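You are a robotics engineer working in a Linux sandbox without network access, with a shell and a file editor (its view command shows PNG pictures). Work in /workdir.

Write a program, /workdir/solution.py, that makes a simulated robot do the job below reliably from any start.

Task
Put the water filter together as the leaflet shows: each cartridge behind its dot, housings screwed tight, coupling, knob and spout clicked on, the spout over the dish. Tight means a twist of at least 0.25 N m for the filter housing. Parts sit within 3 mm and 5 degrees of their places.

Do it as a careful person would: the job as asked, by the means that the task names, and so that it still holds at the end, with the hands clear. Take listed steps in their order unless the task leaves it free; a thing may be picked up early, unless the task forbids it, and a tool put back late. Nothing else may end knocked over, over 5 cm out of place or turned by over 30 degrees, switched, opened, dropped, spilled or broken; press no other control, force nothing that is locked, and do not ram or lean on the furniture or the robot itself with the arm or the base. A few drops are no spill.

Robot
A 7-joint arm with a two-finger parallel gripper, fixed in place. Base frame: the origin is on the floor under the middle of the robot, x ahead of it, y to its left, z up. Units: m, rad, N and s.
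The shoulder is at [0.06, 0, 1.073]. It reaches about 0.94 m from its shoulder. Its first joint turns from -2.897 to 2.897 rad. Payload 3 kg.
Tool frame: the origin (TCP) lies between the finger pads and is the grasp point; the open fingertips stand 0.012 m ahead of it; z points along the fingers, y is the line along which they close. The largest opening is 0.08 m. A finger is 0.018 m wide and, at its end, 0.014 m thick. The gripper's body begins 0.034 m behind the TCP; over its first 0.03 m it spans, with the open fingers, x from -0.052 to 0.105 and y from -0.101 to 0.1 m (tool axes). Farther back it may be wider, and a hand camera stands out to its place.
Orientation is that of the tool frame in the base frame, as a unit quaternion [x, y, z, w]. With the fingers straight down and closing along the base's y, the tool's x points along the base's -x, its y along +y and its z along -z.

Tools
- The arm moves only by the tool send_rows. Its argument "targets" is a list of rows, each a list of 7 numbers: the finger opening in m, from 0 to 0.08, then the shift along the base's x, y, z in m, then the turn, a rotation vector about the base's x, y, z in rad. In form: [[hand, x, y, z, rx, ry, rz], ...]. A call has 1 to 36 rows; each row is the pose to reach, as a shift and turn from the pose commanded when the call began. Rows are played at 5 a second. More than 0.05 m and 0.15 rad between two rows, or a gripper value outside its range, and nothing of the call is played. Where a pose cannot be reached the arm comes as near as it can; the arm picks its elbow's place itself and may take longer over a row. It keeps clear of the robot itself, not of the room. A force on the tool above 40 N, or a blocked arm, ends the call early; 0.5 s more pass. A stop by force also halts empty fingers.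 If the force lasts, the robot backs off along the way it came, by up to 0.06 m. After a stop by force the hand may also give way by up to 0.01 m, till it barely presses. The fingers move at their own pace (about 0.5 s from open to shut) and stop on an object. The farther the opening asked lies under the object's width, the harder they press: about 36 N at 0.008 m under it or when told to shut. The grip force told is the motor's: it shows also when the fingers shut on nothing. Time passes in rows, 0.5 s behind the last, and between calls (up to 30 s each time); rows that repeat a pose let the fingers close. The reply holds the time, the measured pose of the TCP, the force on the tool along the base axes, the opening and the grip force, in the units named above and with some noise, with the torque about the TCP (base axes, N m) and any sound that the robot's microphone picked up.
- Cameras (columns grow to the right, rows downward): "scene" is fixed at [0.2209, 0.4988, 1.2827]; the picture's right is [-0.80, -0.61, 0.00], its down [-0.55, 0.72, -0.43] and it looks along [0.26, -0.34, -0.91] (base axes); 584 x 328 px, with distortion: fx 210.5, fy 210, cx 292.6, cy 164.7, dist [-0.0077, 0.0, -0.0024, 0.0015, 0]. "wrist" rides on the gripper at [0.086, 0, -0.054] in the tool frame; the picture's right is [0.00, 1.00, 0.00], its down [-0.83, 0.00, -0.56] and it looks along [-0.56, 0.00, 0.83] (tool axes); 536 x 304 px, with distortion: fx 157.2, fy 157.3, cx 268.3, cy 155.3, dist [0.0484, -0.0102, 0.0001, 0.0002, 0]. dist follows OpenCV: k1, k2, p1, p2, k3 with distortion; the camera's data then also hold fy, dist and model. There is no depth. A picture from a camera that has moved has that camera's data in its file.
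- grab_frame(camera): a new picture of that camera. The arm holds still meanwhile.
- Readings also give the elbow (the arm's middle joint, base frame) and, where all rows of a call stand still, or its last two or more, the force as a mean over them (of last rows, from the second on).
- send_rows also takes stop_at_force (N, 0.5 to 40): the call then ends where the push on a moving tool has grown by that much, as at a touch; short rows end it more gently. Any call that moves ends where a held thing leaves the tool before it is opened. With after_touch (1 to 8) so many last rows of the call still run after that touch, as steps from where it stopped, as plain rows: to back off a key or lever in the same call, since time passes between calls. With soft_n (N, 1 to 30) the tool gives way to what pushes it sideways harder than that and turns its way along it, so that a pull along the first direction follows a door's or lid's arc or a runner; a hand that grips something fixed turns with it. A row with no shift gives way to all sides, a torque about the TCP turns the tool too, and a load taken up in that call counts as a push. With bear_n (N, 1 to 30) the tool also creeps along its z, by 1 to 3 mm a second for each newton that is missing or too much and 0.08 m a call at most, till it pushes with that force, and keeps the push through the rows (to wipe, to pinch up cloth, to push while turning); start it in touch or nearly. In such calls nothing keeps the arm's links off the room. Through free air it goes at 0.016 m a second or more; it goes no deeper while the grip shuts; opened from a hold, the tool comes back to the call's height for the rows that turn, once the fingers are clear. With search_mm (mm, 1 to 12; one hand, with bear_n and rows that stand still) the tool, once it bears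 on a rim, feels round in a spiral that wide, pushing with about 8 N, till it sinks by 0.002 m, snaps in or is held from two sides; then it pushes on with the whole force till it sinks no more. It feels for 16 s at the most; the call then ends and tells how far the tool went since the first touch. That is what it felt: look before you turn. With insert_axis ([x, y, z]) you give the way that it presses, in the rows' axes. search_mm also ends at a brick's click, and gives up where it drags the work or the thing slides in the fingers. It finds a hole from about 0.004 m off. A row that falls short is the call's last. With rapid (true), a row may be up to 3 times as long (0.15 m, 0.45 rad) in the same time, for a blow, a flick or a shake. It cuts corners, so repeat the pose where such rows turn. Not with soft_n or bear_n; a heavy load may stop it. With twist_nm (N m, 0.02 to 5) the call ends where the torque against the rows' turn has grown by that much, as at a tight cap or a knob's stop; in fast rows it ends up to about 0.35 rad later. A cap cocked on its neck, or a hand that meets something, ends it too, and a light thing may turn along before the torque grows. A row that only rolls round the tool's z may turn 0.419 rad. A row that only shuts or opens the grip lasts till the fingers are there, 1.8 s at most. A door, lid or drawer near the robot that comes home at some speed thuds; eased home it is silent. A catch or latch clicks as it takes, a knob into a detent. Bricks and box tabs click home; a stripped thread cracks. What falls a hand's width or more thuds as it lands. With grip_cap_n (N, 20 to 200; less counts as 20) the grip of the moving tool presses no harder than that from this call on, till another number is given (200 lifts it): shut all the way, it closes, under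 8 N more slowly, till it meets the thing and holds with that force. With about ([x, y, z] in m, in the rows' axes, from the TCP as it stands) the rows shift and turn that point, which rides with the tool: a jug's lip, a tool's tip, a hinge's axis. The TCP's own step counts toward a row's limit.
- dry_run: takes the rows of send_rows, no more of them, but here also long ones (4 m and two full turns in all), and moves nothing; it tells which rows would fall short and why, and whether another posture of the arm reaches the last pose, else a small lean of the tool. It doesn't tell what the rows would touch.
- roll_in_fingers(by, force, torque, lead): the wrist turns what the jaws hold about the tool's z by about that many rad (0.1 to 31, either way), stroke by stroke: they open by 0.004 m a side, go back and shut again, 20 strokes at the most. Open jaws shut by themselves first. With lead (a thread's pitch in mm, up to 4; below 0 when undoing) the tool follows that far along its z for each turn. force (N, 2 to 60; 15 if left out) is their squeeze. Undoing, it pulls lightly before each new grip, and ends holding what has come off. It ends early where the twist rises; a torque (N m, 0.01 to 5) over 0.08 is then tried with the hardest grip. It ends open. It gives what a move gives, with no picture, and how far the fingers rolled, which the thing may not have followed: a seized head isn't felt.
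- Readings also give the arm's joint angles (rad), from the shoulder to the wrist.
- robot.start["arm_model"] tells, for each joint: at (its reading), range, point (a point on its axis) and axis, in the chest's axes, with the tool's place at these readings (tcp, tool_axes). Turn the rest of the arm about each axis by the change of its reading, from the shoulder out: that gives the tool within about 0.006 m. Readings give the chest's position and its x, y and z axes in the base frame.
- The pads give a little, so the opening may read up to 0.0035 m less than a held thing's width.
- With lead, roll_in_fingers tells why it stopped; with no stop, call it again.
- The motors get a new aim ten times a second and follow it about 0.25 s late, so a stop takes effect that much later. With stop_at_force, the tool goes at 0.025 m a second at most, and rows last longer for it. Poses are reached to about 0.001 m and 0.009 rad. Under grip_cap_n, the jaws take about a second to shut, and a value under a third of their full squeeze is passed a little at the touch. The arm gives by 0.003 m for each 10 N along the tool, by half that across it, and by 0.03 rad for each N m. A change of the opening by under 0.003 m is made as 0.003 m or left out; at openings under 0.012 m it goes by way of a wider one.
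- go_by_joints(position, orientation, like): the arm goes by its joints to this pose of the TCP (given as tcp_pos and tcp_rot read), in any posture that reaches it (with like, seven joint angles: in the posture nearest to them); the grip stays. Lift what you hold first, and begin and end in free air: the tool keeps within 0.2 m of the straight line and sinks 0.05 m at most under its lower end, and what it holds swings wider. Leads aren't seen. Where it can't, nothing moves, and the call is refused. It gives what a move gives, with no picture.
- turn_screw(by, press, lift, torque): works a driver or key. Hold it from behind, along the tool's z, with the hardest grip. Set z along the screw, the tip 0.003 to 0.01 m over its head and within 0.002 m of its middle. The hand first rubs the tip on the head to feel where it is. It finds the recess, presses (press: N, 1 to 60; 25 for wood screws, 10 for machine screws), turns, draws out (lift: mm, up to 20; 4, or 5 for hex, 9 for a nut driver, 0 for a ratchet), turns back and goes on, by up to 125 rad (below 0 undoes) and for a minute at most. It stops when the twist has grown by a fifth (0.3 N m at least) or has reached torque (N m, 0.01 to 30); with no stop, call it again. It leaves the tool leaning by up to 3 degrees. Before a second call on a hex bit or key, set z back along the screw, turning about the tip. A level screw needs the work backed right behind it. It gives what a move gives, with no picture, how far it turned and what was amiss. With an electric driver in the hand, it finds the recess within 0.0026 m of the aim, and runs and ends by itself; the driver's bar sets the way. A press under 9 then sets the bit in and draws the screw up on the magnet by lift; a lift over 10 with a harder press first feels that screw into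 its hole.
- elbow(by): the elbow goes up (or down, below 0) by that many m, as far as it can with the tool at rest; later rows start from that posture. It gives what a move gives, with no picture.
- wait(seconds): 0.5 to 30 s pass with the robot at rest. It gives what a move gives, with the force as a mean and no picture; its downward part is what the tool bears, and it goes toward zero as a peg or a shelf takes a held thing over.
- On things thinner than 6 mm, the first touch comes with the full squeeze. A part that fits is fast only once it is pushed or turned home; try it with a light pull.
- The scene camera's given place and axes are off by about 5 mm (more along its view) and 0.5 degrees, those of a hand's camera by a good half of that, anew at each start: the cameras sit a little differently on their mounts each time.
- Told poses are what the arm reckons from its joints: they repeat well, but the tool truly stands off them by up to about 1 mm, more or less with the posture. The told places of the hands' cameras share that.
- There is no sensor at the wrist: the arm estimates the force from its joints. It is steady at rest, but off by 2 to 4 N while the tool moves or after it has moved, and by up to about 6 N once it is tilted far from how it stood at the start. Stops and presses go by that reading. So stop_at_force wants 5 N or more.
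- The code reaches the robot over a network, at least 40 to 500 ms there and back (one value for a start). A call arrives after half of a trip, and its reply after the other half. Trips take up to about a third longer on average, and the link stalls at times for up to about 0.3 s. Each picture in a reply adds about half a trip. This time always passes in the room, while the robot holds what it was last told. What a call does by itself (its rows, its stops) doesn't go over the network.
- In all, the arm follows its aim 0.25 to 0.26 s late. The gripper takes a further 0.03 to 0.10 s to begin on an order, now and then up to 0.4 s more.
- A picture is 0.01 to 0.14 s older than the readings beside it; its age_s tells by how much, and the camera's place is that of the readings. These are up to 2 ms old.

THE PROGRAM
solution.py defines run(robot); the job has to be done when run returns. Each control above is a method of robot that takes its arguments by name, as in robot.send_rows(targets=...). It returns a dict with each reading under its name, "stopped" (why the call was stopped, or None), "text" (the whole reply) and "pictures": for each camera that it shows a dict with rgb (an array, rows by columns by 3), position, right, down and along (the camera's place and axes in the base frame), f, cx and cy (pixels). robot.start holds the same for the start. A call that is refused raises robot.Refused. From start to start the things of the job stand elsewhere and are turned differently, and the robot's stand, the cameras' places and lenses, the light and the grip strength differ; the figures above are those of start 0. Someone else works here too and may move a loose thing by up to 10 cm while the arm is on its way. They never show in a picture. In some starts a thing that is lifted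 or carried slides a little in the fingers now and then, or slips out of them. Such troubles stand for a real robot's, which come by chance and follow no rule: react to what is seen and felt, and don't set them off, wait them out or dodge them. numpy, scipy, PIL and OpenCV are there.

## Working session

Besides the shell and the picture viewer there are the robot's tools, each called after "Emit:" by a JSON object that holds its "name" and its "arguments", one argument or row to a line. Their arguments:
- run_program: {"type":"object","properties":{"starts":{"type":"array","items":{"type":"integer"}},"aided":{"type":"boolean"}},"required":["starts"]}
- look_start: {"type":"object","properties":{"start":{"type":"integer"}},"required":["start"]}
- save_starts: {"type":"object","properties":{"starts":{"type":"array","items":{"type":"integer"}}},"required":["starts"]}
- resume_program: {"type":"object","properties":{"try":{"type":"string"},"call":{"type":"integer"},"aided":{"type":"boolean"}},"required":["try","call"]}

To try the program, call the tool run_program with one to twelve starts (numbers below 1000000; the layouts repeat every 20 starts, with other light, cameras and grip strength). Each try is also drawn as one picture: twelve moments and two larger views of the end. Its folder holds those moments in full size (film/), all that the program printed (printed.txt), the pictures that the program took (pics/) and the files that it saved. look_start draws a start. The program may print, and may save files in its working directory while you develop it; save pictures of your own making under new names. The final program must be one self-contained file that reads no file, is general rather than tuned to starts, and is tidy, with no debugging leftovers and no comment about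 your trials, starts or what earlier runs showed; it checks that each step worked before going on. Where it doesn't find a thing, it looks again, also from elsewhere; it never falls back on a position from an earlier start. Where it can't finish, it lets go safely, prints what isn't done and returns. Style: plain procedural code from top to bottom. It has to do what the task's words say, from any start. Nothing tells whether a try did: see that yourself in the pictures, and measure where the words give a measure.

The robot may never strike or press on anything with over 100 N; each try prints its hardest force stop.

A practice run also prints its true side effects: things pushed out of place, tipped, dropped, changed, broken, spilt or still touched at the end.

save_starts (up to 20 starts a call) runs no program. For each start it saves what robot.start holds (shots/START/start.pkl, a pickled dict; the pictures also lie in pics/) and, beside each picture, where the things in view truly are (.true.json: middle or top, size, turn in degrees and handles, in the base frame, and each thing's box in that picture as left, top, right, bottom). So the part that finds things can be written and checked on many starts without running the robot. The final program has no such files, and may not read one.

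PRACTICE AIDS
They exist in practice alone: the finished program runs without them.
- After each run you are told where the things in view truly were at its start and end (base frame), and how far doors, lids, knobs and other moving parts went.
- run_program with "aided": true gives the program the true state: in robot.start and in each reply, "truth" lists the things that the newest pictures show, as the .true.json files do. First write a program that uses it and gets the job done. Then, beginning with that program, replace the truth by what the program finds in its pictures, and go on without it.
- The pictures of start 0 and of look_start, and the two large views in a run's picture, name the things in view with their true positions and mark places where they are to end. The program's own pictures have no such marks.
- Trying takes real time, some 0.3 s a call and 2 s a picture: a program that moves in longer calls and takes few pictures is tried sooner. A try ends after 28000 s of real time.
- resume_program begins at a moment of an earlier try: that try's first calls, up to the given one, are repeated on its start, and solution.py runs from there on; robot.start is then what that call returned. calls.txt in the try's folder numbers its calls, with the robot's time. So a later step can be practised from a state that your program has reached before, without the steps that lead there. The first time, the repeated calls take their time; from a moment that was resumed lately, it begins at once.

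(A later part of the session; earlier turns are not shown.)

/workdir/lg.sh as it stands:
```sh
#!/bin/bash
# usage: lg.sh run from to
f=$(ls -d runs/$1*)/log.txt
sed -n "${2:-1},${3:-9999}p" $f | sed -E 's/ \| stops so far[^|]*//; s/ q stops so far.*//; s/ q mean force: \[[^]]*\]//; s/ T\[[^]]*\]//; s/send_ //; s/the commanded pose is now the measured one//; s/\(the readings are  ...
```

```bash
cd /workdir; W=190 ./lg.sh 023 | grep -vE "^#[0-9]+ go_by|travel" | sed -E 's/ q $//' | tail -n +2 | awk 'NR<=60 && /^#/ {next} {print}'
```

```text
    plan 0 [0.0, 0.0, 0.0] [1.4, -0.5, -0.0, 2.5, -0.0, 1.3, -0.0]
    plan 0 [0.0, 0.0, 0.0] [0.8, -0.5, -0.0, 2.5, -0.0, 1.3, -0.0]
    plan 0 [0.0, 0.0, 0.0] [0.2, -0.5, -0.0, 2.5, -0.0, 1.3, -0.0]
    plan 0 [0.0, 0.0, 0.0] [-0.4, -0.5, -0.0, 2.5, -0.0, 1.3, -0.0]
    marks {'small tray': 0.99, 'big tray': 0.78, 'base': 0.95}
    leaflet 4.101
    plan 0 [0.0, 0.0, 0.0] [0.3, -0.3, 0.0, 2.7, -0.0, 0.6, 0.3]
    base [-0.3, -1.3] -0.18 0.7
    plan 0 [0.0, 0.0, 0.0] [0.2, -0.2, -0.0, 2.7, -0.0, 0.7, 1.3]
    base [2.7, 2.7] -0.17 0.67
    plan 0 [0.0, 0.0, 0.0] [0.4, -0.1, -0.0, 2.6, 0.0, 0.7, -0.7]
    base [-0.1, -4.8] 0.24 0.7
    plan 0 [0.0, 0.0, 0.0] [0.2, 0.2, -0.0, 2.6, 0.0, 0.3, 0.2]
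    base [0.5, 6.6] 0.02 0.48
    plan 0.49 [0.0, 0.0, 0.0] [1.0, 0.2, -0.7, 2.8, -0.5, -0.1, 0.8]
    base [1.3, -4.3] -0.08 0.44
    camera [-1.87, -2.26, 6.05, -0.48, 0.37, 0.07] 0.6823
    leaflet 15.46
    shades [[-0.14000000059604645, 0.019999999552965164], [1.4600000381469727, 0.029999999329447746], [0.5, 1.0399999618530273]]
    plan 0 [0.0, 0.0, 0.0] [1.0, 0.2, -0.0, 2.1, 0.1, 1.0, 0.5]
    part seal 1 [4.4, 1.6] 0.49
    part seal 2 [4.4, 0.6] 0.54
    part seal 3 [4.6, 1.4] 0.66
    part carbon [4.7, 1.6] 0.66
    part ceramic [4.9, 1.5] 0.61
    part sediment [4.6, 1.3] 0.57
    part housing 1 [4.0, 1.3] 0.42
    part housing 2 [4.4, 1.0] 0.47
    part housing 3 [4.4, 1.2] 0.49
    shades [[0.4300000071525574, -0.10999999940395355], [1.3300000429153442, -0.1899999976158142], [0.6499999761581421, 0.7699999809265137]]
    plan 0 [0.0, 0.0, 0.0] [-0.5, -0.4, 0.0, 2.7, -0.0, 0.9, -0.2]
    part dish [-6.0, -0.3] 0.47
    part grille [-6.0, -0.3] 0.36
    part knob [-5.8, -0.5] 0.72
    part coupling [-5.6, -0.8] 0.73
    part cap 1 [-5.4, -0.9] 0.68
    part cap 2 [-5.4, -0.6] 0.48
    part cap 3 [-5.7, -0.6] 0.69
    part spout [-7.6, -0.3] 0.55
    ===== dish
    plan 2 [0.0247, 0.0247, 0.0] [0.3, 0.5, -0.6, 2.8, -0.6, -0.2, 1.7]
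    part dish [0.5, -0.6] 0.63
    part grille [0.2, -0.5] 0.47
    part knob [0.4, -0.0] 0.72
    part coupling [0.2, -0.1] 0.72
    part cap 1 [0.2, 0.2] 0.7
    part cap 2 [-0.0, -0.2] 0.72
    part cap 3 [-0.1, -0.4] 0.68
    part spout [1.6, -0.8] 0.56
#43  t82 p[0.4165, -0.0941, 0.7754] F[-2.1, 0.4, -1.9] w0.076
#44  t84 p[0.3915, -0.119, 0.7753] F[-2.2, 2.7, -1.6] w0.076
    part dish [0.6, 1.4] 0.62
#46  t86 p[0.3933, -0.1189, 0.7719] F[-0.2, 1.0, -3.1] w0.076
#47 {'stop_at_force': 10} t89 p[0.3927, -0.1185, 0.7447] F[-1.5, 1.6, -4.2] w0.076
#48  t90 p[0.3929, -0.1183, 0.7453] F[-0.5, 0.5, -2.8] w0.076
#49  t92 p[0.3928, -0.1186, 0.7453] F[0.4, 2.3, -3.2] w0.0546
#50  t94 p[0.3926, -0.1184, 0.7577] F[-1.3, 1.7, -1.9] w0.0546
    held [-0.2, 0.6, 0.0] [-0.0, -0.0, -0.0] 0.47 0.5
    plan 0.92 [0.0, 0.0, 0.0] [0.3, 0.4, -0.3, 2.8, -0.2, -0.3, 0.5]
#52  t97 p[0.3932, -0.1183, 0.7745] F[-3.2, 1.6, -3.6] w0.0546
#53  t98 p[0.4179, -0.0934, 0.7752] F[-2.3, 1.8, -3.1] w0.0546
#54  t100 p[0.4169, -0.0934, 0.9596] F[-2.5, 1.3, -4.7] w0.0546
#56  t104 p[0.4264, 0.0121, 0.96] F[-2.1, 1.5, -4.5] w0.0546
    held [-0.1, 0.1, 0.0] [-0.0, -0.0, -0.0] 0.62 0.63
    base [-0.1, -1.1] 0.04 0.74
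    part grille [0.9, 0.5] 0.54
    part coupling [0.5, -0.1] 0.7
    part spout [0.7, -0.2] 0.55
#58  t108 p[0.4267, 0.0125, 0.7617] F[-1.1, 1.6, -2.4] w0.0546
    held [0.0, 0.0, -0.0] [-0.0, 0.0, 0.0] 0.55 0.59
    base [-0.7, 1.2] 0.13 0.47
    miss [-0.2, -0.7, -12.5] [0.002, -0.006, 0.0]
#60  t110 p[0.4268, 0.012, 0.7614] F[-3.1, 2.1, -3.3] w0.0545
#61  t112 p[0.426, 0.0116, 0.7614] F[-1.3, 2.9, -3.0] w0.0545
#62  t113 p[0.4268, 0.0122, 0.7612] F[-3.0, 1.1, -3.1] w0.0545
#63  t115 p[0.4262, 0.0112, 0.761] F[0.7, 1.6, -2.8] w0.0545
#64 {'stop_at_force': 10} t117 p[0.4266, 0.0121, 0.7494] F[-3.9, 2.7, -1.8] w0.0545 q stopped in row 7: the force on the tool changed by as much as was asked; the commanded pose now lies on 
    gap 0.1032
#65  t119 p[0.4266, 0.0121, 0.7495] F[-3.5, 2.3, -3.3] w0.0675
#66  t121 p[0.4262, 0.0122, 0.7743] F[-0.9, 0.8, -2.4] w0.0675
    base [-0.3, -0.2] -0.01 0.56
    over seat dish [0.2, 0.4, 0.0] 0.63 0.62
    ===== knob
    plan 1.08 [0.0, 0.0, 0.0] [-1.1, 0.6, 0.4, 2.3, -0.2, 0.4, -2.1]
#68  t125 p[0.4263, 0.0117, 0.9474] F[-2.4, 2.1, -2.8] w0.0675
#70  t131 p[0.4592, -0.2599, 0.9468] F[-2.1, 0.8, -0.6] w0.0675
#71  t133 p[0.4593, -0.2599, 0.9468] F[-1.6, 0.0, -2.8] w0.0515
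    part knob [0.0, -0.5] 0.66
    part grille [-1.3, -0.4] 0.49
    part coupling [-0.5, 0.4] 0.66
    part cap 1 [-0.7, 0.0] 0.73
    part cap 2 [-0.5, 0.0] 0.71
    part cap 3 [-0.4, 0.2] 0.71
    part spout [-0.2, -0.0] 0.58
#73  t137 p[0.4591, -0.2609, 0.7728] F[-1.3, 0.7, -1.6] w0.0515
    part knob [-0.1, -0.5] 0.68
#75  t139 p[0.4584, -0.2616, 0.7694] F[-1.5, -0.9, -1.9] w0.0515
#76 {'stop_at_force': 10} t141 p[0.4598, -0.2615, 0.7423] F[-1.1, -0.6, -1.7] w0.0515
#77  t143 p[0.4589, -0.2611, 0.7421] F[-2.4, -0.1, -2.0] w0.0515
#78  t144 p[0.4589, -0.261, 0.7421] F[-1.6, -0.6, -0.5] w0.0515
#79  t146 p[0.4596, -0.2616, 0.7422] F[0.4, 1.5, -0.5] w0.0515
#80  t147 p[0.4586, -0.2615, 0.7418] F[-1.7, -1.0, -2.5] w0.0515
#81  t149 p[0.4586, -0.2615, 0.7417] F[-1.8, -1.2, -2.1] w0.031
#82  t151 p[0.4588, -0.2613, 0.7536] F[-2.1, -0.7, -2.1] w0.031
    held [0.8, 0.8, -0.2] [0.0, -0.0, -0.0] 0.79 0.31
    plan 0.05 [0.0, 0.0, 0.0] [0.0, 0.4, 0.0, 2.7, 0.0, -0.2, -0.1]
#84  t153 p[0.4588, -0.2616, 0.7716] F[-0.6, -0.5, -0.8] w0.031
#85  t156 p[0.4591, -0.2612, 0.9541] F[-2.8, 0.8, -2.2] w0.031
#87  t161 p[0.4827, 0.0167, 0.9535] F[-2.3, 0.3, -2.9] w0.031
    held [0.0, 0.1, -0.0] [-0.0, 0.0, 0.0] 0.64 0.2
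    base [1.2, -0.6] 0.12 0.73
    part coupling [0.7, -0.2] 0.72
#89  t165 p[0.4825, 0.0163, 0.7888] F[-1.5, 2.2, -2.2] w0.031
    held [0.0, 0.0, -0.0] [-0.0, 0.0, -0.0] 0.75 0.18
    base [-0.5, 0.7] -0.03 0.44
    miss [1.4, -0.4, -20.9] [0.004, -0.004, 0.0]
#91  t167 p[0.4844, 0.015, 0.7887] F[-1.7, 1.1, -2.6] w0.031
#92  t169 p[0.4837, 0.0159, 0.7886] F[0.1, 2.4, -2.5] w0.031
#93  t170 p[0.4839, 0.016, 0.7896] F[-2.2, 0.0, -0.8] w0.031
#94  t172 p[0.4836, 0.016, 0.7886] F[-2.8, 1.4, -2.1] w0.031
#95 {'stop_at_force': 10} t174 p[0.4837, 0.0158, 0.769] F[-2.1, 1.4, -2.6] w0.031 q stopped in row 9: the force on the tool changed by as much as was asked; the commanded pose now lies on th
    gap 1.298
#96 {'stop_at_force': 32} t178 p[0.484, 0.0159, 0.7647] F[-8.7, -0.3, 27.4] w0.0311 | heard: snap
    gap after push -3.004 True
#97  t180 p[0.4844, 0.0158, 0.7643] F[-1.4, 2.6, -1.9] w0.0461
#98  t182 p[0.4843, 0.0155, 0.7656] F[-0.7, 1.4, -1.3] w0.0461
    TROUBLE the arm stopped: stopped in row 2: the force on the tool passed its limit at 40 N ; 
```

```bash
cd /workdir && ls && wc -l src/* && cat build.sh && cat src/a_arm.py src/b_shapes.py
```

```text
__pycache__
body.py
build.sh
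bundle.pkl
bundle.py
consts.py
dv.py
exp1.py
exp2.py
fit0.py
fitshape.py
hx.py
lg.sh
lib0.py
ov.py
pics
pv.py
q.pkl
q2.pkl
runs
shots
solution.py
src
start0
t1.py
t10.py
t11.py
t2.py
t3.py
t4.py
t5.py
t6.py
t7.py
t8.py
t9.py
tools.py
v
  190 src/a_arm.py
  178 src/b_shapes.py
  306 src/c_vision.py
  221 src/d_move.py
  198 src/e_track.py
  356 src/f_job.py
   44 src/z_dev.py
 1493 total
#!/bin/bash
cd /workdir; cat src/[a-f]_*.py src/z_dev.py $1 > solution.py; python -m py_compile solution.py
import math

import cv2
import numpy as np
from scipy.spatial.transform import Rotation

TABLE = 0.72
UP = np.array([0.0, 0.0, 1.0])
MM = 0.001

ARM = {}


# ---------------------------------------------------------------- geometry

def unit(v):
    return v / np.maximum(np.linalg.norm(v, axis=-1, keepdims=True), 1e-12)


def turn(vector):
    return Rotation.from_rotvec(vector).as_matrix()


def turn_of(matrix):
    return Rotation.from_matrix(matrix).as_rotvec()


def heading(angle):
    return np.array([math.cos(angle), math.sin(angle), 0.0])


def wrap(angle):
    return (angle + math.pi) % (2 * math.pi) - math.pi


def tool_down(yaw, lean=0.0):
    """Fingers down and the hand camera facing along yaw; lean swings the fingertips that way."""
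    return turn(UP * yaw) @ turn([0.0, -lean, 0.0]) @ np.diag([-1.0, 1.0, -1.0])


def circle(radius, count):
    angles = np.arange(count) * 2 * math.pi / count
    return radius * np.stack([np.cos(angles), np.sin(angles), 0 * angles], 1)


# ---------------------------------------------------------------- the arm's kinematics and room to move

HAND_BOXES = MM * np.array([
    [[-32, -50, -105], [32, 50, -34]],
    [[-25, -104, -125], [25, 104, -34]],
    [[-32, -102, -148], [32, 0, -100]],
    [[-52, -26, -80], [-25, 26, -34]],
    [[64, -17, -80], [107, 17, -33]],
    [[30, -7, -100], [70, 7, -58]]])
WRIST_RADIUS = 0.045
MAST = np.array([[-0.18, 0.18, 0.74], [-0.18, 0.18, 1.6]])


def learn_arm(start):
    model = start["arm_model"]
    axes = np.array(start["chest axes"]).T
    chest = np.array(start["chest position"])
    ARM["at"] = np.array(model["at"])
    ARM["low"], ARM["high"] = np.array(model["range"]).T
    ARM["point"] = np.array(model["point"]) @ axes.T + chest
    ARM["axis"] = unit(np.array(model["axis"]) @ axes.T)
    ARM["tcp"] = axes @ model["tcp"] + chest
    ARM["tool"] = Rotation.from_matrix(axes @ np.array(model["tool_axes"]).T).as_matrix()


def chain(q):
    """Joint points, joint axes, TCP and tool axes for each row of joint angles."""
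    rot = np.tile(np.eye(3), (len(q), 1, 1))
    shift = np.zeros((len(q), 3))
    points, axes = [], []
    for i in range(7):
        points.append(rot @ ARM["point"][i] + shift)
        axes.append(rot @ ARM["axis"][i])
        step = turn(axes[i] * (q[:, i:i + 1] - ARM["at"][i]))
        rot = step @ rot
        shift = np.einsum("nij,nj->ni", step, shift - points[i]) + points[i]
    return np.stack(points, 1), np.stack(axes, 1), rot @ ARM["tcp"] + shift, rot @ ARM["tool"]


def solve_joints(q, pos, rot, rounds):
    """Joint angles near q that reach the poses, and which of them do."""
    q = q.copy()
    for _ in range(rounds + 1):
        points, axes, tcp, tool = chain(q)
        miss = np.hstack([pos - tcp, 0.3 * turn_of(rot @ tool.transpose(0, 2, 1))])
        jac = np.concatenate([np.cross(axes, tcp[:, None] - points), 0.3 * axes], 2)
        room = np.minimum(q - ARM["low"], ARM["high"] - q)
        ease = np.clip(room / 0.3, 0.02, 1.0)[:, :, None]
        gram = jac.transpose(0, 2, 1) @ (ease * jac) + 2e-5 * np.eye(6)
        step = ((ease * jac) @ np.linalg.solve(gram, miss[:, :, None]))[:, :, 0]
        step /= np.maximum(1.0, np.abs(step).max(1, keepdims=True) / 0.35)
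        q = np.clip(q + step, ARM["low"] + 0.02, ARM["high"] - 0.02)
    return q, np.linalg.norm(miss, axis=1) < 0.001


def postures(pos, rot):
    """Various postures for each pose: the joint angles and the index of the pose that they reach."""
    swings = [(0.0, 0.0)] + [(side * s, lift) for side in (1, -1)
                             for s, lift in ((0.5, -0.3), (0.5, 0.4), (1.1, -0.5), (1.1, 0.6), (1.6, 1.0), (1.6, -1.0))]
    index = np.repeat(np.arange(len(pos)), len(swings))
    swing, lift = np.tile(swings, (len(pos), 1)).T
    pos, rot = pos[index], rot[index]
    bearing = np.arctan2(pos[:, 1], pos[:, 0] - ARM["point"][0, 0])
    yaw = np.arctan2(-rot[:, 0, 1], rot[:, 1, 1])
    middle = (ARM["low"][6] + ARM["high"][6]) / 2
    roll = wrap(bearing - yaw - middle) + middle
    one = np.ones(len(pos))
    seeds = np.stack([bearing + swing, lift, -swing, 2.5 * one, lift * swing * 0.6, 0.8 * one, roll], 1)
    q, good = solve_joints(np.clip(seeds, ARM["low"] + 0.2, ARM["high"] - 0.2), pos, rot, 24)
    return q[good], index[good]


def segment_distance(points, a, b):
    """Distances (n, m) from points (m, 3) or (n, m, 3) to n segments."""
    along = (b - a)[:, None]
    rel = points - a[:, None]
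    part = np.clip((rel * along).sum(2) / (along * along).sum(2), 0.0, 1.0)
    return np.linalg.norm(rel - part[:, :, None] * along, axis=2)


def finger_boxes(opening):
    half = opening / 2
    boxes = [[[-0.0095, half, -0.012], [0.0095, half + 0.015, 0.012]],
             [[-0.011, half, -0.034], [0.011, half + 0.026, -0.012]]]
    return np.array(boxes + [[[lo[0], -hi[1], lo[2]], [hi[0], -lo[1], hi[2]]] for lo, hi in boxes])


def hand_room(pos, rot, cloud, boxes):
    """The gap between the hand, at each of the poses, and the cloud (x, y, z, radius) or the table."""
    gaps = np.full(len(pos), 0.1)
    for i in range(len(pos)):
        local = (cloud[:, :3] - pos[i]) @ rot[i]
        near = (np.abs(local[:, :2]).max(1) < 0.15) & (local[:, 2] < 0.22)
        if near.any():
            local = local[near]
            out = np.maximum(boxes[:, None, 0] - local, local - boxes[:, None, 1])
            gap = np.linalg.norm(np.maximum(out, 0.0), axis=2) + np.minimum(out.max(2), 0.0)
            side = np.hypot(local[:, 0], local[:, 1]) - WRIST_RADIUS
            wrist = np.hypot(np.maximum(side, 0.0), np.maximum(local[:, 2] + 0.095, 0.0))
            gaps[i] = (np.minimum(gap.min(0), wrist) - cloud[near, 3]).min()
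    slope = rot[:, None, 2]
    lowest = pos[:, 2] + np.minimum(HAND_BOXES[:, 0] * slope, HAND_BOXES[:, 1] * slope).sum(2).min(1)
    return np.minimum(gaps, lowest - TABLE - 0.008)


def arm_room(q, cloud):
    """For each posture, the gap from the forearm and wrist to the cloud, and from the arm to the robot itself."""
    points, axes, tcp, tool = chain(q)
    wrist, side, fore = points[:, 5], axes[:, 5], axes[:, 4]
    links = [(wrist - 0.01 * side, wrist + 0.08 * side, 0.053),
             (wrist, tcp - 0.21 * tool[:, :, 2], 0.05),
             (wrist + 0.085 * side, wrist + 0.06 * side - 0.19 * fore, 0.04),
             (wrist - 0.22 * fore, points[:, 3], 0.06)]
    tall = cloud[cloud[:, 2] > TABLE + 0.1]
    room = np.full(len(q), 0.1)
    for a, b, radius in links:
        if len(tall):
            room = np.minimum(room, (segment_distance(tall[None, :, :3], a, b) - tall[:, 3]).min(1) - radius)
    knobs = MM * np.array([[86, 0, -56, 28], [0, 80, -58, 30], [0, -80, -58, 30], [0, 80, -100, 30], [0, -75, -120, 34],
                           [0, 0, -60, 45], [0, 0, -140, 46], [0, 0, -210, 50], [0, 0, -270, 48]])
    balls = np.concatenate([tcp[:, None] + np.einsum("nij,kj->nki", tool, knobs[:, :3]),
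                            np.stack([wrist, wrist + 0.08 * side, wrist + 0.07 * side - 0.1 * fore], 1)], 1)
    radii = np.r_[knobs[:, 3], 0.053, 0.053, 0.04]
    shoulder = points[:, 0]
    body = [(shoulder - 0.33 * UP, shoulder - 0.24 * UP, 0.075), (shoulder - 0.24 * UP, shoulder, 0.062),
            (shoulder - 0.075 * axes[:, 1], shoulder + 0.075 * axes[:, 1], 0.06),
            (shoulder - 0.08 * axes[:, 1], shoulder - 0.14 * UP, 0.055),
            (shoulder + 0.08 * axes[:, 1], shoulder + 0.14 * axes[:, 2], 0.055)]
    own = np.full(len(q), 0.1)
    for a, b, radius in body:
        own = np.minimum(own, (segment_distance(balls, a, b) - radii).min(1) - radius)
    elbow = np.stack([points[:, 2], points[:, 3] + 0.06 * axes[:, 3], points[:, 3] - 0.06 * axes[:, 3]], 1)
    own = np.minimum(own, segment_distance(elbow, MAST[:1], MAST[1:]).min(1) - 0.09)
    return room, own


def posture_cost(q, cloud):
    room, own = arm_room(q, cloud)
    limit = np.minimum(q - ARM["low"], ARM["high"] - q)
    return (gap_cost(room - 0.004) + 0.6 * gap_cost(own - 0.012)
            + 8 * (np.maximum(0.25 - limit, 0.0) ** 2).sum(1) * 4 + 0.3 * q[:, 4] ** 2 + 0.1 * q[:, 2] ** 2)


def gap_cost(gap):
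    return (np.maximum(0.022 - gap, 0.0) / 0.012) ** 3


# ---------------------------------------------------------------- what the things look like (mm, from the middle of the foot)
# A tube is (x, y, foot, top, outer radius, inner radius, rounding of the top, edges that show); the letters stand for
# the outer top rim, the inner top rim, the rim of the foot and the sides. A wire is (points, radius); a box is
# (low corner, high corner).

def path(corners, step):
    """Points about step apart along the straight lines between the corners."""
    corners = np.array(corners, float)
    legs = [np.linspace(a, b, 2 + int(np.linalg.norm(b - a) / step))[:-1] for a, b in zip(corners, corners[1:])]
    return np.vstack(legs + [corners[-1]])


def loop(points):
    return np.vstack([points, points[:1]])


NECKS = [np.array([0.0, y, 30.0]) * MM for y in (80, 0, -80)]
NIPPLE = np.array([0.0, 130, 30.0]) * MM
STEM = np.array([-22, -141, 30.0]) * MM
SOCKET = np.array([25.0, -141, 30.0]) * MM
SEAT = np.array([-78.0, -141, 8.0]) * MM
DOTS = [circle(7.4, 16)[:, [2, 0, 1]] + [-45.3, y, 16.0] for y in (80, 0, -80)]
SPOUT_BENDS = [[0, 0, 44], [0, 0, 141], [-9.3, 0, 159], [-27, 0, 167.6], [-86.5, 0, 167.6], [-99.6, 0, 160],
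               [-104, 0, 148], [-104, 0, 130]]
TRAY_RIMS = [[[123 * s, -110, 10], [123 * s, 110, 10]] for s in (1, -1)] + [[[-110, 123 * s, 10], [110, 123 * s, 10]] for s in (1, -1)]
CARTRIDGE = {"tubes": [(0, 0, 0, 7.5, 17.5, 0, 0, "b"), (0, 0, 7.5, 83.5, 17.5, 0, 0, "bs"),
                       (0, 0, 83.5, 90.7, 17.8, 0, 0, "tb"), (0, 0, 90.7, 102, 6.9, 0, 2, "ts")]}
SHAPES = {
    "base": {"tubes": [(0, y, 30, 47, 21.95, 18.95, 0, "tibs") for y in (80, 0, -80)]
             + [(0, y, 29.8, 30, 4.85, 0, 0, "t") for y in (80, 0, -80)]
             + [(25, -141, 30, 47, 13.1, 8.1, 0, "ti"), (-22, -141, 30, 43, 4.9, 0, 0, ""),
                (0, 130, 30, 43, 4, 0, 0, ""), (-78, -141, 8, 13.4, 31.9, 28.6, 0, "")],
             "boxes": [([-44.5, -174, 0], [44.5, 144, 29.5]), ([-110, -173, 0], [-45, -109, 7.5])],
             "wires": [(loop(dot), 0.0) for dot in DOTS]},
    "dish": {"tubes": [(0, 0, 1.5, 17.7, 27.8, 25.3, 0, "tibs"), (0, 0, 3, 14, 25.3, 19.7, 0, "i"), (0, 0, 0, 3, 19.7, 0, 0, "t")]},
    "grille": {"tubes": [(0, 0, 3, 8, 24, 0, 1.4, "t"), (0, 0, 1, 3, 23.8, 0, 0, "b"), (0, 0, 7.9, 8, 2, 0, 0, "t")]},
    "knob": {"tubes": [(0, 0, 2, 24, 16, 0, 2.3, "ts"), (0, 0, 0, 2, 15.7, 0, 0, "b")]},
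    "coupling": {"tubes": [(0, 0, 0, 21.5, 9.9, 0, 1, "bs"), (0, 0, 22.1, 27.8, 7.3, 3, 0, "tib")]},
    "seal": {"tubes": [(0, 0, 0, 4, 26.9, 22.9, 0.3, "tib")]},
    "sediment": CARTRIDGE, "carbon": CARTRIDGE, "ceramic": CARTRIDGE,
    "cap": {"tubes": [(0, 0, 2, 18, 14, 0, 2.1, "ts"), (0, 0, 0, 2, 13.7, 0, 0, "b")]},
    "housing": {"tubes": [(0, 0, 113.7, 133, 17.6, 0, 3.5, "tbs")], "glass": [(0, 0, 0, 107, 26.4, 0, 0, "bs")]},
    "spout": {"tubes": [(0, 0, 0, 16, 6.3, 0, 0, "b"), (0, 0, 16, 36, 11.9, 0, 3, "tbs"), (0, 0, 42.4, 43.4, 7.9, 0, 0, "b")],
              "wires": [(path(SPOUT_BENDS, 5), 6.0)]},
    "tray": {"wires": [(path(rim, 10), 1.5) for rim in TRAY_RIMS]},
    "leaflet": {"wires": [(path([[0.58 * z, -225, z], [0.58 * z, 225, z]], 20), 4.0) for z in range(5, 276, 18)]},
}

# Spots that have a telling colour.
CARTRIDGE_TOP = ("white", circle(12.5, 8) + 90.7 * UP)
PAINT = {"dish": ("dark", circle(22, 8) + 14 * UP), "grille": ("holes", np.vstack([np.zeros((6, 3)), circle(9.3, 19), circle(18, 29)]) + 8 * UP),
        
         "knob": ("teal", circle(9, 8) + 24 * UP), "coupling": ("bluer", circle(5.5, 8) + 27 * UP),
         "seal": ("red", circle(25, 12) + 3.5 * UP), "cap": ("blue", circle(9, 8) + 18 * UP),
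         "sediment": CARTRIDGE_TOP, "carbon": CARTRIDGE_TOP, "ceramic": CARTRIDGE_TOP,
         "housing": ("white", circle(10, 8) + 133 * UP), "spout": ("grey", path(SPOUT_BENDS[3:5], 8)),
         "base": ("white", np.array([[x, y, 30] for x in (-33, 33) for y in (-120, -40, 40, 120)]))}

# How the parts are laid out on their trays: where to look first.
LAYOUT = {"small tray": {"dish": (-15, 60, 0), "grille": (-15, -60, 8), "knob": (63, -75, 0), "coupling": (63, 75, 0),
                         "cap 1": (-91, 70, 0), "cap 2": (-91, 0, 0), "cap 3": (-91, -70, 0), "spout": (104, 0, 1)},
          "big tray": {"seal 1": (-85, 85, 8), "seal 2": (-85, 0, 8), "seal 3": (-85, -85, 8),
                       "carbon": (-5, 80, 0), "ceramic": (-5, 0, 0), "sediment": (-5, -80, 0),
                       "housing 1": (75, -85, 0), "housing 2": (75, 0, 0), "housing 3": (75, 85, 0)}}
TRAY_FLOOR = 0.004

# What tells the trays and the base from afar: the height of a level, and colours at spots on it.
MARKS = {
    "small tray": (16, [("blue", circle(6, 4) + [-91, y, 0]) for y in (70, 0, -70)]
                   + [("teal", circle(8, 4) + [63, -75, 0]), ("dark", circle(20, 6) + [-15, 60, 0]),
                      ("grey", path([[-55, -95, 0], [-55, 95, 0]], 30))]),
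    "big tray": (14, [("red", circle(25, 10) + [-85, y, 0]) for y in (85, 0, -85)]
                 + [("grey", np.array([[-85, y, 0] for y in (85, 0, -85)])),
                    ("grey", path([[-45, -112, 0], [110, -112, 0]], 30)), ("grey", path([[-45, 112, 0], [110, 112, 0]], 30))]),
    "base": (34, [("dark", circle(19, 8) + [0, y, 0]) for y in (80, 0, -80)]
             + [("white", path([[-34, -160, 0], [-34, 130, 0]], 30)), ("white", np.array([[0, y, 0] for y in (-115, -40, 40, 115)])),
                ("white", circle(10, 4) + [-76, -141, 0]), ("dark", path([[-70, -70, 0], [-70, 140, 0]], 30))]),
}


def make_thing(kind, pos, rot=None):
    return {"kind": kind, "pos": np.array(pos, float), "rot": np.eye(3) if rot is None else rot}


def shape_of(thing):
    return thing.get("shape", SHAPES[thing["kind"]])


def place_in(thing, local):
    return thing["pos"] + local @ thing["rot"].T


def yaw_of(thing):
    return math.atan2(thing["rot"][1, 0], thing["rot"][0, 0])


def cloud_of(thing):
    """Balls (x, y, z, radius) that cover the thing's surface."""
    shape = shape_of(thing)
    balls = []
    for x, y, foot, top, radius, *_ in shape.get("tubes", []) + shape.get("glass", []):
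        for z in np.linspace(top, foot, 1 + int((top - foot) // 14)):
            rim = circle(radius, max(4, int(radius * 0.7))) + [x, y, z]
            balls.append(np.c_[rim, np.zeros(len(rim))])
    for points, radius in shape.get("wires", []):
        if radius:
            balls.append(np.c_[points, np.full(len(points), radius)])
    for low, high in shape.get("boxes", []):
        x, y = np.meshgrid(*[np.linspace(low[i], high[i], 2 + int((high[i] - low[i]) // 16)) for i in (0, 1)])
        balls.append(np.c_[x.ravel(), y.ravel(), np.full(x.size, high[2]), np.zeros(x.size)])
    balls = np.vstack(balls) * MM
    return np.c_[place_in(thing, balls[:, :3]), balls[:, 3]]


def outline(thing, eye):
    """Points on the edges that the thing shows from eye, and the directions in which those edges run."""
    shape = shape_of(thing)
    eye = (eye - thing["pos"]) @ thing["rot"] / MM
    points, ways = [], []
    for x, y, foot, top, outer, inner, fillet, edges in shape.get("tubes", []) + shape.get("glass", []):
        for letter, radius, z, rounding in (("t", outer, top, fillet), ("i", inner, top, 0), ("b", outer, foot, 0)):
            if letter in edges:
                ring = circle(1.0, int(10 + 1.7 * radius))
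                way = np.cross(UP, ring)
                rim = ring * (radius - rounding) + [x, y, z - rounding]
                normal = unit(np.cross(way, rim - eye))
                normal *= np.sign((normal * (ring + UP)).sum(1, keepdims=True))
                shows = (rounding == 0) | ((normal[:, 2] > -0.05) & ((normal * ring).sum(1) > -0.05))
                points.append((rim + rounding * normal)[shows])
                ways.append(way[shows])
        if "s" in edges:
            bearing = math.atan2(eye[1] - y, eye[0] - x)
            spread = math.acos(min(1.0, outer / math.hypot(eye[0] - x, eye[1] - y)))
            heights = np.linspace(foot + 1.5, top - fillet - 1.0, 3 + int((top - foot) // 4))
            for angle in (bearing + spread, bearing - spread):
                points.append(heading(angle) * outer + [x, y, 0] + np.outer(heights, UP))
                ways.append(np.tile(UP, (len(heights), 1)))
    for line, radius in shape.get("wires", []):
        middle, way = (line[1:] + line[:-1]) / 2, unit(line[1:] - line[:-1])
        side = unit(np.cross(way, middle - eye))
        for sign in (1, -1) if radius else (0,):
            points.append(middle + sign * radius * side)
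            ways.append(way)
    return place_in(thing, np.vstack(points) * MM), np.vstack(ways) @ thing["rot"].T


def through_boxes(start, way, boxes):
    """Whether the rays from start to start + way pass through any of the boxes."""
    way = np.where(np.abs(way) < 1e-9, 1e-9, way)
    a, b = (boxes[:, None, 0] - start) / way, (boxes[:, None, 1] - start) / way
    return (np.maximum(np.minimum(a, b).max(2), 0.0) < np.minimum(np.maximum(a, b).min(2), 1.0)).any(0)


def covered(points, eye, thing, margin):
    """Which points the thing, grown by margin (mm), hides from eye."""
    shape = shape_of(thing)
    start = (points - thing["pos"]) @ thing["rot"] / MM
    way = (eye - points) @ thing["rot"] / MM
    hidden = np.zeros(len(points), bool)
    rise = np.where(np.abs(way[:, 2]) < 1e-6, 1e-6, way[:, 2])
    flat = way[:, :2]
    for x, y, foot, top, outer, inner, fillet, _ in shape.get("tubes", []):
        top -= fillet * (margin < 0)
        ends = np.sort(np.stack([foot - margin - start[:, 2], top + margin - start[:, 2]]) / rise, 0).clip(0.0, 1.0)
        rel = start[:, :2] - [x, y]
        closest = np.clip(-(rel * flat).sum(1) / np.maximum((flat * flat).sum(1), 1e-9), ends[0], ends[1])
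        radii = np.linalg.norm(rel + np.stack([closest, ends[0], ends[1]])[:, :, None] * flat, axis=2)
        if top - foot + 2 * margin > 0:
            hidden |= (ends[1] > ends[0]) & (radii[0] < outer + margin) & (radii.max(0) > inner - margin * (inner > 0))
    if "boxes" in shape:
        hidden |= through_boxes(start, way, np.array(shape["boxes"], float))
    if margin > 0:
        for line, radius in shape.get("wires", []):
            if radius:
                hidden |= segment_distance(line[None], start, start + way).min(1) < radius + margin + 0.5
    return hidden
```

```bash
cd /workdir && cat src/c_vision.py
```

```text
# ---------------------------------------------------------------- pictures

CAMERA = {"error": np.zeros(6)}
WORLD = {}


def learn_camera(start):
    """Where the hand camera is said to sit on the tool."""
    picture = start["pictures"]["wrist"]
    CAMERA["at"] = (picture["position"] - ARM["tcp"]) @ ARM["tool"]
    CAMERA["axes"] = ARM["tool"].T @ np.array([picture["right"], picture["down"], picture["along"]]).T
    CAMERA["error"] = np.zeros(6)


def make_view(picture, opening):
    told = Rotation.from_matrix(np.array([picture["right"], picture["down"], picture["along"]]).T).as_matrix()
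    tool = told @ CAMERA["axes"].T
    image = cv2.GaussianBlur(picture["rgb"].astype(np.float32), (0, 0), 0.7)
    view = {"image": image, "told": told, "told at": np.array(picture["position"]), "opening": opening,
            "tool": tool, "tcp": picture["position"] - tool @ CAMERA["at"],
            "focal": np.array([picture["f"], picture.get("fy", picture["f"])]),
            "middle": np.array([picture["cx"], picture["cy"]]), "dist": np.array(picture.get("dist", np.zeros(5))),
            "slopes": slopes(image), "crisp": slopes(image - 0.9 * cv2.GaussianBlur(image, (0, 0), 3.0)),
            "level": image.mean(2) + 25, "tints": tints(image)}
    return aim_view(view)


def slopes(image):
    return [cv2.Sobel(image, cv2.CV_32F, *way, ksize=3, scale=0.125) for way in ((1, 0), (0, 1))]


def tints(image):
    """How much each pixel is of each colour, from 0 to 1; brightness is taken against that of the whole picture."""
    red, green, blue = np.log(image + 8).transpose(2, 0, 1)
    light = (red + green + blue) / 3
    light -= np.median(light[:len(light) * 2 // 3])
    levels = {"blue": np.minimum(blue - red - 0.35, 2 * (blue - green - 0.12)) / 0.3,
              "teal": np.minimum(green - red - 0.3, 2 * (green - blue + 0.2)) / 0.3,
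              "red": (red - green - 0.5) / 0.3, "grey": (0.6 - np.abs(red - blue - 0.05)) / 0.25,
              "bluer": (blue - red - cv2.GaussianBlur(blue - red, (0, 0), 18) - 0.12) / 0.25,
              "holes": (cv2.morphologyEx(light, cv2.MORPH_BLACKHAT, np.ones((9, 9))) - 0.05) / 0.2,
              "white": (light - 0.05) / 0.3, "dark": (0.3 - light) / 0.4}
    return {name: np.clip(level, 0.0, 1.0) for name, level in levels.items()}


def aim_view(view):
    view["eye"] = view["told at"] + view["told"] @ CAMERA["error"][:3]
    view["axes"] = view["told"] @ turn(CAMERA["error"][3:])
    return view


def project(view, points):
    """Pixels of the points; far outside the picture for those that aren't in front of the camera."""
    local = (points - view["eye"]) @ view["axes"]
    depth = np.maximum(local[..., 2], 1e-6)
    x, y = np.clip(local[..., 0] / depth, -1.9, 1.9), np.clip(local[..., 1] / depth, -1.3, 1.3)
    k1, k2, p1, p2, k3 = view["dist"]
    r2 = x * x + y * y
    gain = 1 + r2 * (k1 + r2 * (k2 + r2 * k3))
    bent = np.stack([x * gain + 2 * p1 * x * y + p2 * (r2 + 2 * x * x), y * gain + p1 * (r2 + 2 * y * y) + 2 * p2 * x * y], -1)
    return np.where(((np.abs(x) < 1.9) & (np.abs(y) < 1.3) & (depth > 0.02))[..., None],
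                    bent * view["focal"] + view["middle"], -1000.0)


def in_picture(view, pixels, border=3):
    height, width = view["image"].shape[:2]
    return ((pixels > border) & (pixels < [width - 1 - border, height - 1 - border])).all(-1)


def sample(image, pixels):
    flat = pixels.reshape(-1, 2).astype(np.float32)
    padded = np.resize(flat, (-(-len(flat) // 512), 512, 2))
    values = cv2.remap(image, padded, None, cv2.INTER_LINEAR, borderMode=cv2.BORDER_REPLICATE)
    return values.reshape(-1, *image.shape[2:])[:len(flat)].reshape(pixels.shape[:-1] + image.shape[2:])


def behind_fingers(view, points):
    """Which points the fingers hide; they are grown by the uncertainty of the camera's place."""
    half = view["opening"] / 2
    boxes = np.array([[[-0.012, half - 0.002, -0.014], [0.012, half + 0.017, 0.014]],
                      [[-0.013, half + 0.002, -0.024], [0.013, half + 0.025, -0.008]],
                      [[-0.014, half - 0.002, -0.04], [0.014, half + 0.03, -0.022]],
                      [[-0.034, -0.11, -0.1], [0.034, 0.11, -0.032]]])
    mirrored = boxes[:3] * [1, -1, 1]
    mirrored[:, :, 1] = mirrored[:, ::-1, 1]
    start = (points - view["tcp"]) @ view["tool"]
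    return through_boxes(start, (view["eye"] - points) @ view["tool"], np.vstack([boxes, mirrored]))


def seen_edges(view, thing, others):
    """The thing's edge points that show in the view, their pixels and the edges' normals in the picture."""
    points, ways = outline(thing, view["eye"])
    pixels = project(view, points)
    show = ~covered(points, view["eye"], thing, -0.3)
    show[show] = unhidden(view, points[show], others)
    points, pixels = points[show], pixels[show]
    run = unit(project(view, points + 1e-4 * ways[show]) - pixels)
    return points, pixels, np.stack([-run[:, 1], run[:, 0]], 1)


def edge_strength(view, pixels, normals):
    """Contrast across the edges at these pixels, from 0 to 1."""
    right, down = (sample(slope, pixels) for slope in view["crisp"])
    across = np.linalg.norm(right * normals[:, :1] + down * normals[:, 1:], axis=-1)
    along = np.linalg.norm(right * normals[:, 1:] - down * normals[:, :1], axis=-1)
    contrast = np.maximum(across - along, 0.0) / sample(view["level"], pixels)
    return contrast / (contrast + 0.03)


def nearest_edges(view, pixels, normals, reach):
    """How far along its normal each pixel lies from an edge in the picture, and that edge's weight."""
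    steps = np.arange(-reach - 0.25, reach + 0.3, 0.25)
    spots = pixels[:, None] + steps[:, None] * normals[:, None]
    across = sum(sample(view["slopes"][i], spots) * normals[:, None, i:i + 1] for i in (0, 1))
    slope = cv2.GaussianBlur(np.linalg.norm(across, axis=2), (5, 1), 1.0, borderType=cv2.BORDER_REPLICATE)
    peaks = (slope[:, 1:-1] >= slope[:, :-2]) & (slope[:, 1:-1] > slope[:, 2:])
    merit = slope[:, 1:-1] * peaks * np.exp(-(steps[1:-1] / reach) ** 2)
    best, rows = merit.argmax(1) + 1, np.arange(len(pixels))
    before, peak, after = slope[rows, best - 1], slope[rows, best], slope[rows, best + 1]
    offset = steps[best] + 0.125 * np.clip((before - after) / np.minimum(before - 2 * peak + after, -1e-6), -1, 1)
    contrast = peak / sample(view["level"], pixels)
    return offset, (merit.max(1) > 0) * np.clip((contrast - 0.02) / 0.1, 0.0, 1.0)


def pixel_rates(view, points, pixels, normals):
    """Pixels along the normals for each metre that the points move along x, y and z."""
    return np.stack([((project(view, points + 1e-4 * way) - pixels) * normals).sum(1) / 1e-4 for way in np.eye(3)], 1)


def fit_thing(views, thing, others, moves, pivot=None, reaches=(3.0, 2.0, 1.5, 1.25), calibrate=False):
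    """Move the thing till its edges lie on those in the views.

    Each column of moves is a shift and a turn about pivot that is as likely as the others. With calibrate,
    the camera's place on the hand is fitted too. Returns the thing and the share of its edges that were found."""
    thing = dict(thing)
    pivot = np.zeros(3) if pivot is None else (pivot - thing["pos"]) @ thing["rot"]
    count = moves.shape[1]
    spread = np.array([0.005, 0.005, 0.005, 0.01, 0.01, 0.01]) * calibrate
    gone = np.r_[np.zeros(count), calibrate * CAMERA["error"] / np.maximum(spread, 1e-9)]
    share = 0.0
    for reach in reaches:
        rates, offsets, weights = [], [], []
        centre = place_in(thing, pivot)
        for view in views:
            points, pixels, normals = seen_edges(aim_view(view), thing, others)
            if len(points) < 8:
                continue
            rate = pixel_rates(view, points, pixels, normals)
            own = np.hstack([rate, np.cross(points - centre, rate)]) @ moves
            camera = -np.hstack([rate @ view["told"], np.cross(points - view["eye"], rate) @ view["told"]]) * spread
            offset, weight = nearest_edges(view, pixels, normals, reach)
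            rates.append(np.hstack([own, camera]))
            offsets.append(offset)
            weights.append(weight)
        if not rates:
            return thing, 0.0
        rates, offsets, weights = np.vstack(rates), np.concatenate(offsets), np.concatenate(weights)
        step = np.zeros(count + 6)
        for _ in range(5):
            trust = weights / (1 + ((offsets - rates @ step) / (0.35 * reach)) ** 2) ** 1.5
            step = np.linalg.solve(rates.T @ (rates * trust[:, None]) + np.eye(count + 6), rates.T @ (trust * offsets) - gone)
        gone += step
        twist = moves @ step[:count]
        thing["rot"] = turn(twist[3:]) @ thing["rot"]
        thing["pos"] = centre + twist[:3] - thing["rot"] @ pivot
        CAMERA["error"] = CAMERA["error"] + step[count:] * spread
        share = float(((np.abs(offsets - rates @ step) < 0.7) & (weights > 0.1)).mean())
    return thing, share


def unhidden(view, points, others):
    show = in_picture(view, project(view, points)) & ~behind_fingers(view, points)
    for other in others:
        if show.any():
            show[show] = ~covered(points[show], view["eye"], other, 1.0)
    return show


def shift_scores(views, thing, others, shifts):
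    """For each small shift of the thing, how well its edges and its colour agree with the views."""
    edges, count, colour, spots = np.zeros(len(shifts)), 0, np.zeros(len(shifts)), 0
    tint, paint = PAINT.get(thing["kind"], ("grey", np.zeros((0, 3))))
    paint = place_in(thing, paint * MM)
    for view in views:
        points, pixels, normals = seen_edges(view, thing, others)
        if len(points) >= 8:
            every = slice(None, None, 1 + len(points) // 110)
            moved = project(view, points[every] + shifts[:, None])
            edges += (edge_strength(view, moved, normals[every]) * in_picture(view, moved)).sum(1)
            count += len(points[every])
            shown = paint[unhidden(view, paint, others)]
            if len(shown):
                colour += sample(view["tints"][tint], project(view, shown + shifts[:, None])).sum(1)
                spots += len(shown)
    return edges / (count + 5) * (0.3 + 0.7 * (colour + 0.5) / (spots + 1))


def square(reach, step):
    line = np.arange(-round(reach / step), round(reach / step) + 1) * step
    x, y = np.meshgrid(line, line)
    return np.c_[x.ravel(), y.ravel(), np.zeros(x.size)]


def freedom(shift=(0, 0, 0), spin=(0, 0, 0), axes=np.eye(3)):
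    """Columns for fit_thing, from the likely shifts along the axes and turns about them."""
    both = np.kron(np.eye(2), axes) * np.r_[shift, spin]
    return both[:, np.r_[shift, spin] > 0]


STANDING = freedom((0.01, 0.01, 0))
TURNING = freedom((0.01, 0.01, 0), (0, 0, 0.05))
LEANING = freedom((0.005, 0.005, 0), (0.04, 0.04, 0.1))


def likeness(views, thing, others):
    return float(shift_scores(views, thing, others, np.zeros((1, 3)))[0])


def locate(views, thing, others, reach=0.008):
    """Find a standing thing that is within reach of where it is thought to be; also gives its likeness there."""
    shifts = square(reach, reach / 8)
    thing = dict(thing, pos=thing["pos"] + shifts[shift_scores(views, thing, others, shifts).argmax()])
    thing, _ = fit_thing(views, thing, others, {"base": TURNING, "tray": TURNING, "spout": LEANING}.get(thing["kind"], STANDING))
    return thing, likeness(views, thing, others)


# ---------------------------------------------------------------- finding things from afar

MAP_STEP = 0.004
MAP = square(0.8, MAP_STEP).reshape(401, 401, 3) + [0.3, 0.2, TABLE]


def find_marks(views, name):
    """The place of a tray or of the base, by its colours on a map of the table; also gives how well they agree."""
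    level, marks = MARKS[name]
    spots = MAP + level * MM * UP
    sums, total = {tint: 0.0 for tint, _ in marks}, 1e-3
    for view in views:
        distance = np.linalg.norm(spots - view["eye"], axis=2)
        pixels = project(view, spots)
        weight = in_picture(view, pixels) & (distance < 0.85)
        weight[weight] = ~behind_fingers(view, spots[weight])
        weight = weight / distance ** 4
        total = total + weight
        for tint in sums:
            sums[tint] = sums[tint] + weight * sample(view["tints"][tint], pixels)
    maps = {tint: np.pad(cv2.GaussianBlur((sums[tint] / total).astype(np.float32), (0, 0), 0.6), 50) for tint in sums}
    if "red" in maps:
        maps["red"] = np.minimum(3 * maps["red"], 1.0)
    best = (-1.0, None)
    for yaw in np.radians(np.arange(0, 360, 3)):
        score = np.zeros(MAP.shape[:2], np.float32)
        for tint, points in marks:
            cells = np.round(points * MM @ turn(UP * yaw).T / MAP_STEP).astype(int) + 50
            score += np.sqrt(sum(maps[tint][y:y + len(MAP), x:x + len(MAP)] for x, y, _ in cells) / len(cells)) / len(marks)
        if score.max() > best[0]:
            best = (float(score.max()), make_thing(name.split()[-1], MAP[np.unravel_index(score.argmax(), score.shape)], turn(UP * yaw)))
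    return best[1], best[0]


def find_leaflet(views, base):
    """The leaflet behind the base: the sloping plane on which the views show the same print."""
    across, height = np.meshgrid(np.arange(-0.45, 0.451, 0.006), np.arange(0.02, 0.2, 0.006))
    sheet = np.stack([0.58 * height, across, height], 2)
    greys = [cv2.GaussianBlur(np.log(view["image"].mean(2) + 8), (0, 0), 0.8) for view in views]
    best = (0.0, None)
    for yaw in np.radians(np.arange(-39, 40, 3)):
        for back in np.arange(0.04, 0.3, 0.008):
            plane = make_thing("leaflet", place_in(base, np.array([back, 0, 0])), base["rot"] @ turn(UP * yaw))
            spots = place_in(plane, sheet)
            prints = []
            for view, grey in zip(views, greys):
                pixels = project(view, spots)
                patch = sample(grey, pixels)
                detail = patch - cv2.blur(patch, (7, 7))
                prints.append(in_picture(view, pixels) * detail / np.sqrt(cv2.blur(detail ** 2, (9, 9)) + 0.003))
            alike = (sum(prints) ** 2 - sum(one ** 2 for one in prints)).mean(0)
            window = np.convolve(alike, np.ones(68) / 68, "same")
            if window.max() > best[0]:
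                best = (float(window.max()), dict(plane, pos=place_in(plane, np.array([0, across[0, window.argmax()], 0]))))
    return best[1], best[0]


def search(views, thing, others, reach):
    """Look for a standing thing within reach of where it was; gives the best match and its likeness."""
    tile = square(0.024, 0.003)
    found = []
    for middle in square(reach, 0.051):
        there = dict(thing, pos=thing["pos"] + middle)
        scores = shift_scores(views, there, nearby(others, there, views), tile)
        for other in others:
            scores *= np.linalg.norm((there["pos"] + tile - other["pos"])[:, :2], axis=1) > 0.02
        found.append((scores.max(), dict(there, pos=there["pos"] + tile[scores.argmax()])))
    found.sort(key=lambda match: -match[0])
    return max((locate(views, match, others, 0.004) for _, match in found[:5]), key=lambda match: match[1])


def nearby(others, thing, views):
    """Those of the others that may hide the thing in one of the views."""
    eyes = np.array([view["eye"] for view in views])
    spots = np.tile(thing["pos"], (len(eyes), 1))
    return [other for other in others
            if segment_distance(other["pos"][None] * [1, 1, 0], spots * [1, 1, 0], eyes * [1, 1, 0] + 1e-6).min()
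            < {"base": 0.25, "spout": 0.18}.get(other["kind"], 0.1)]
```

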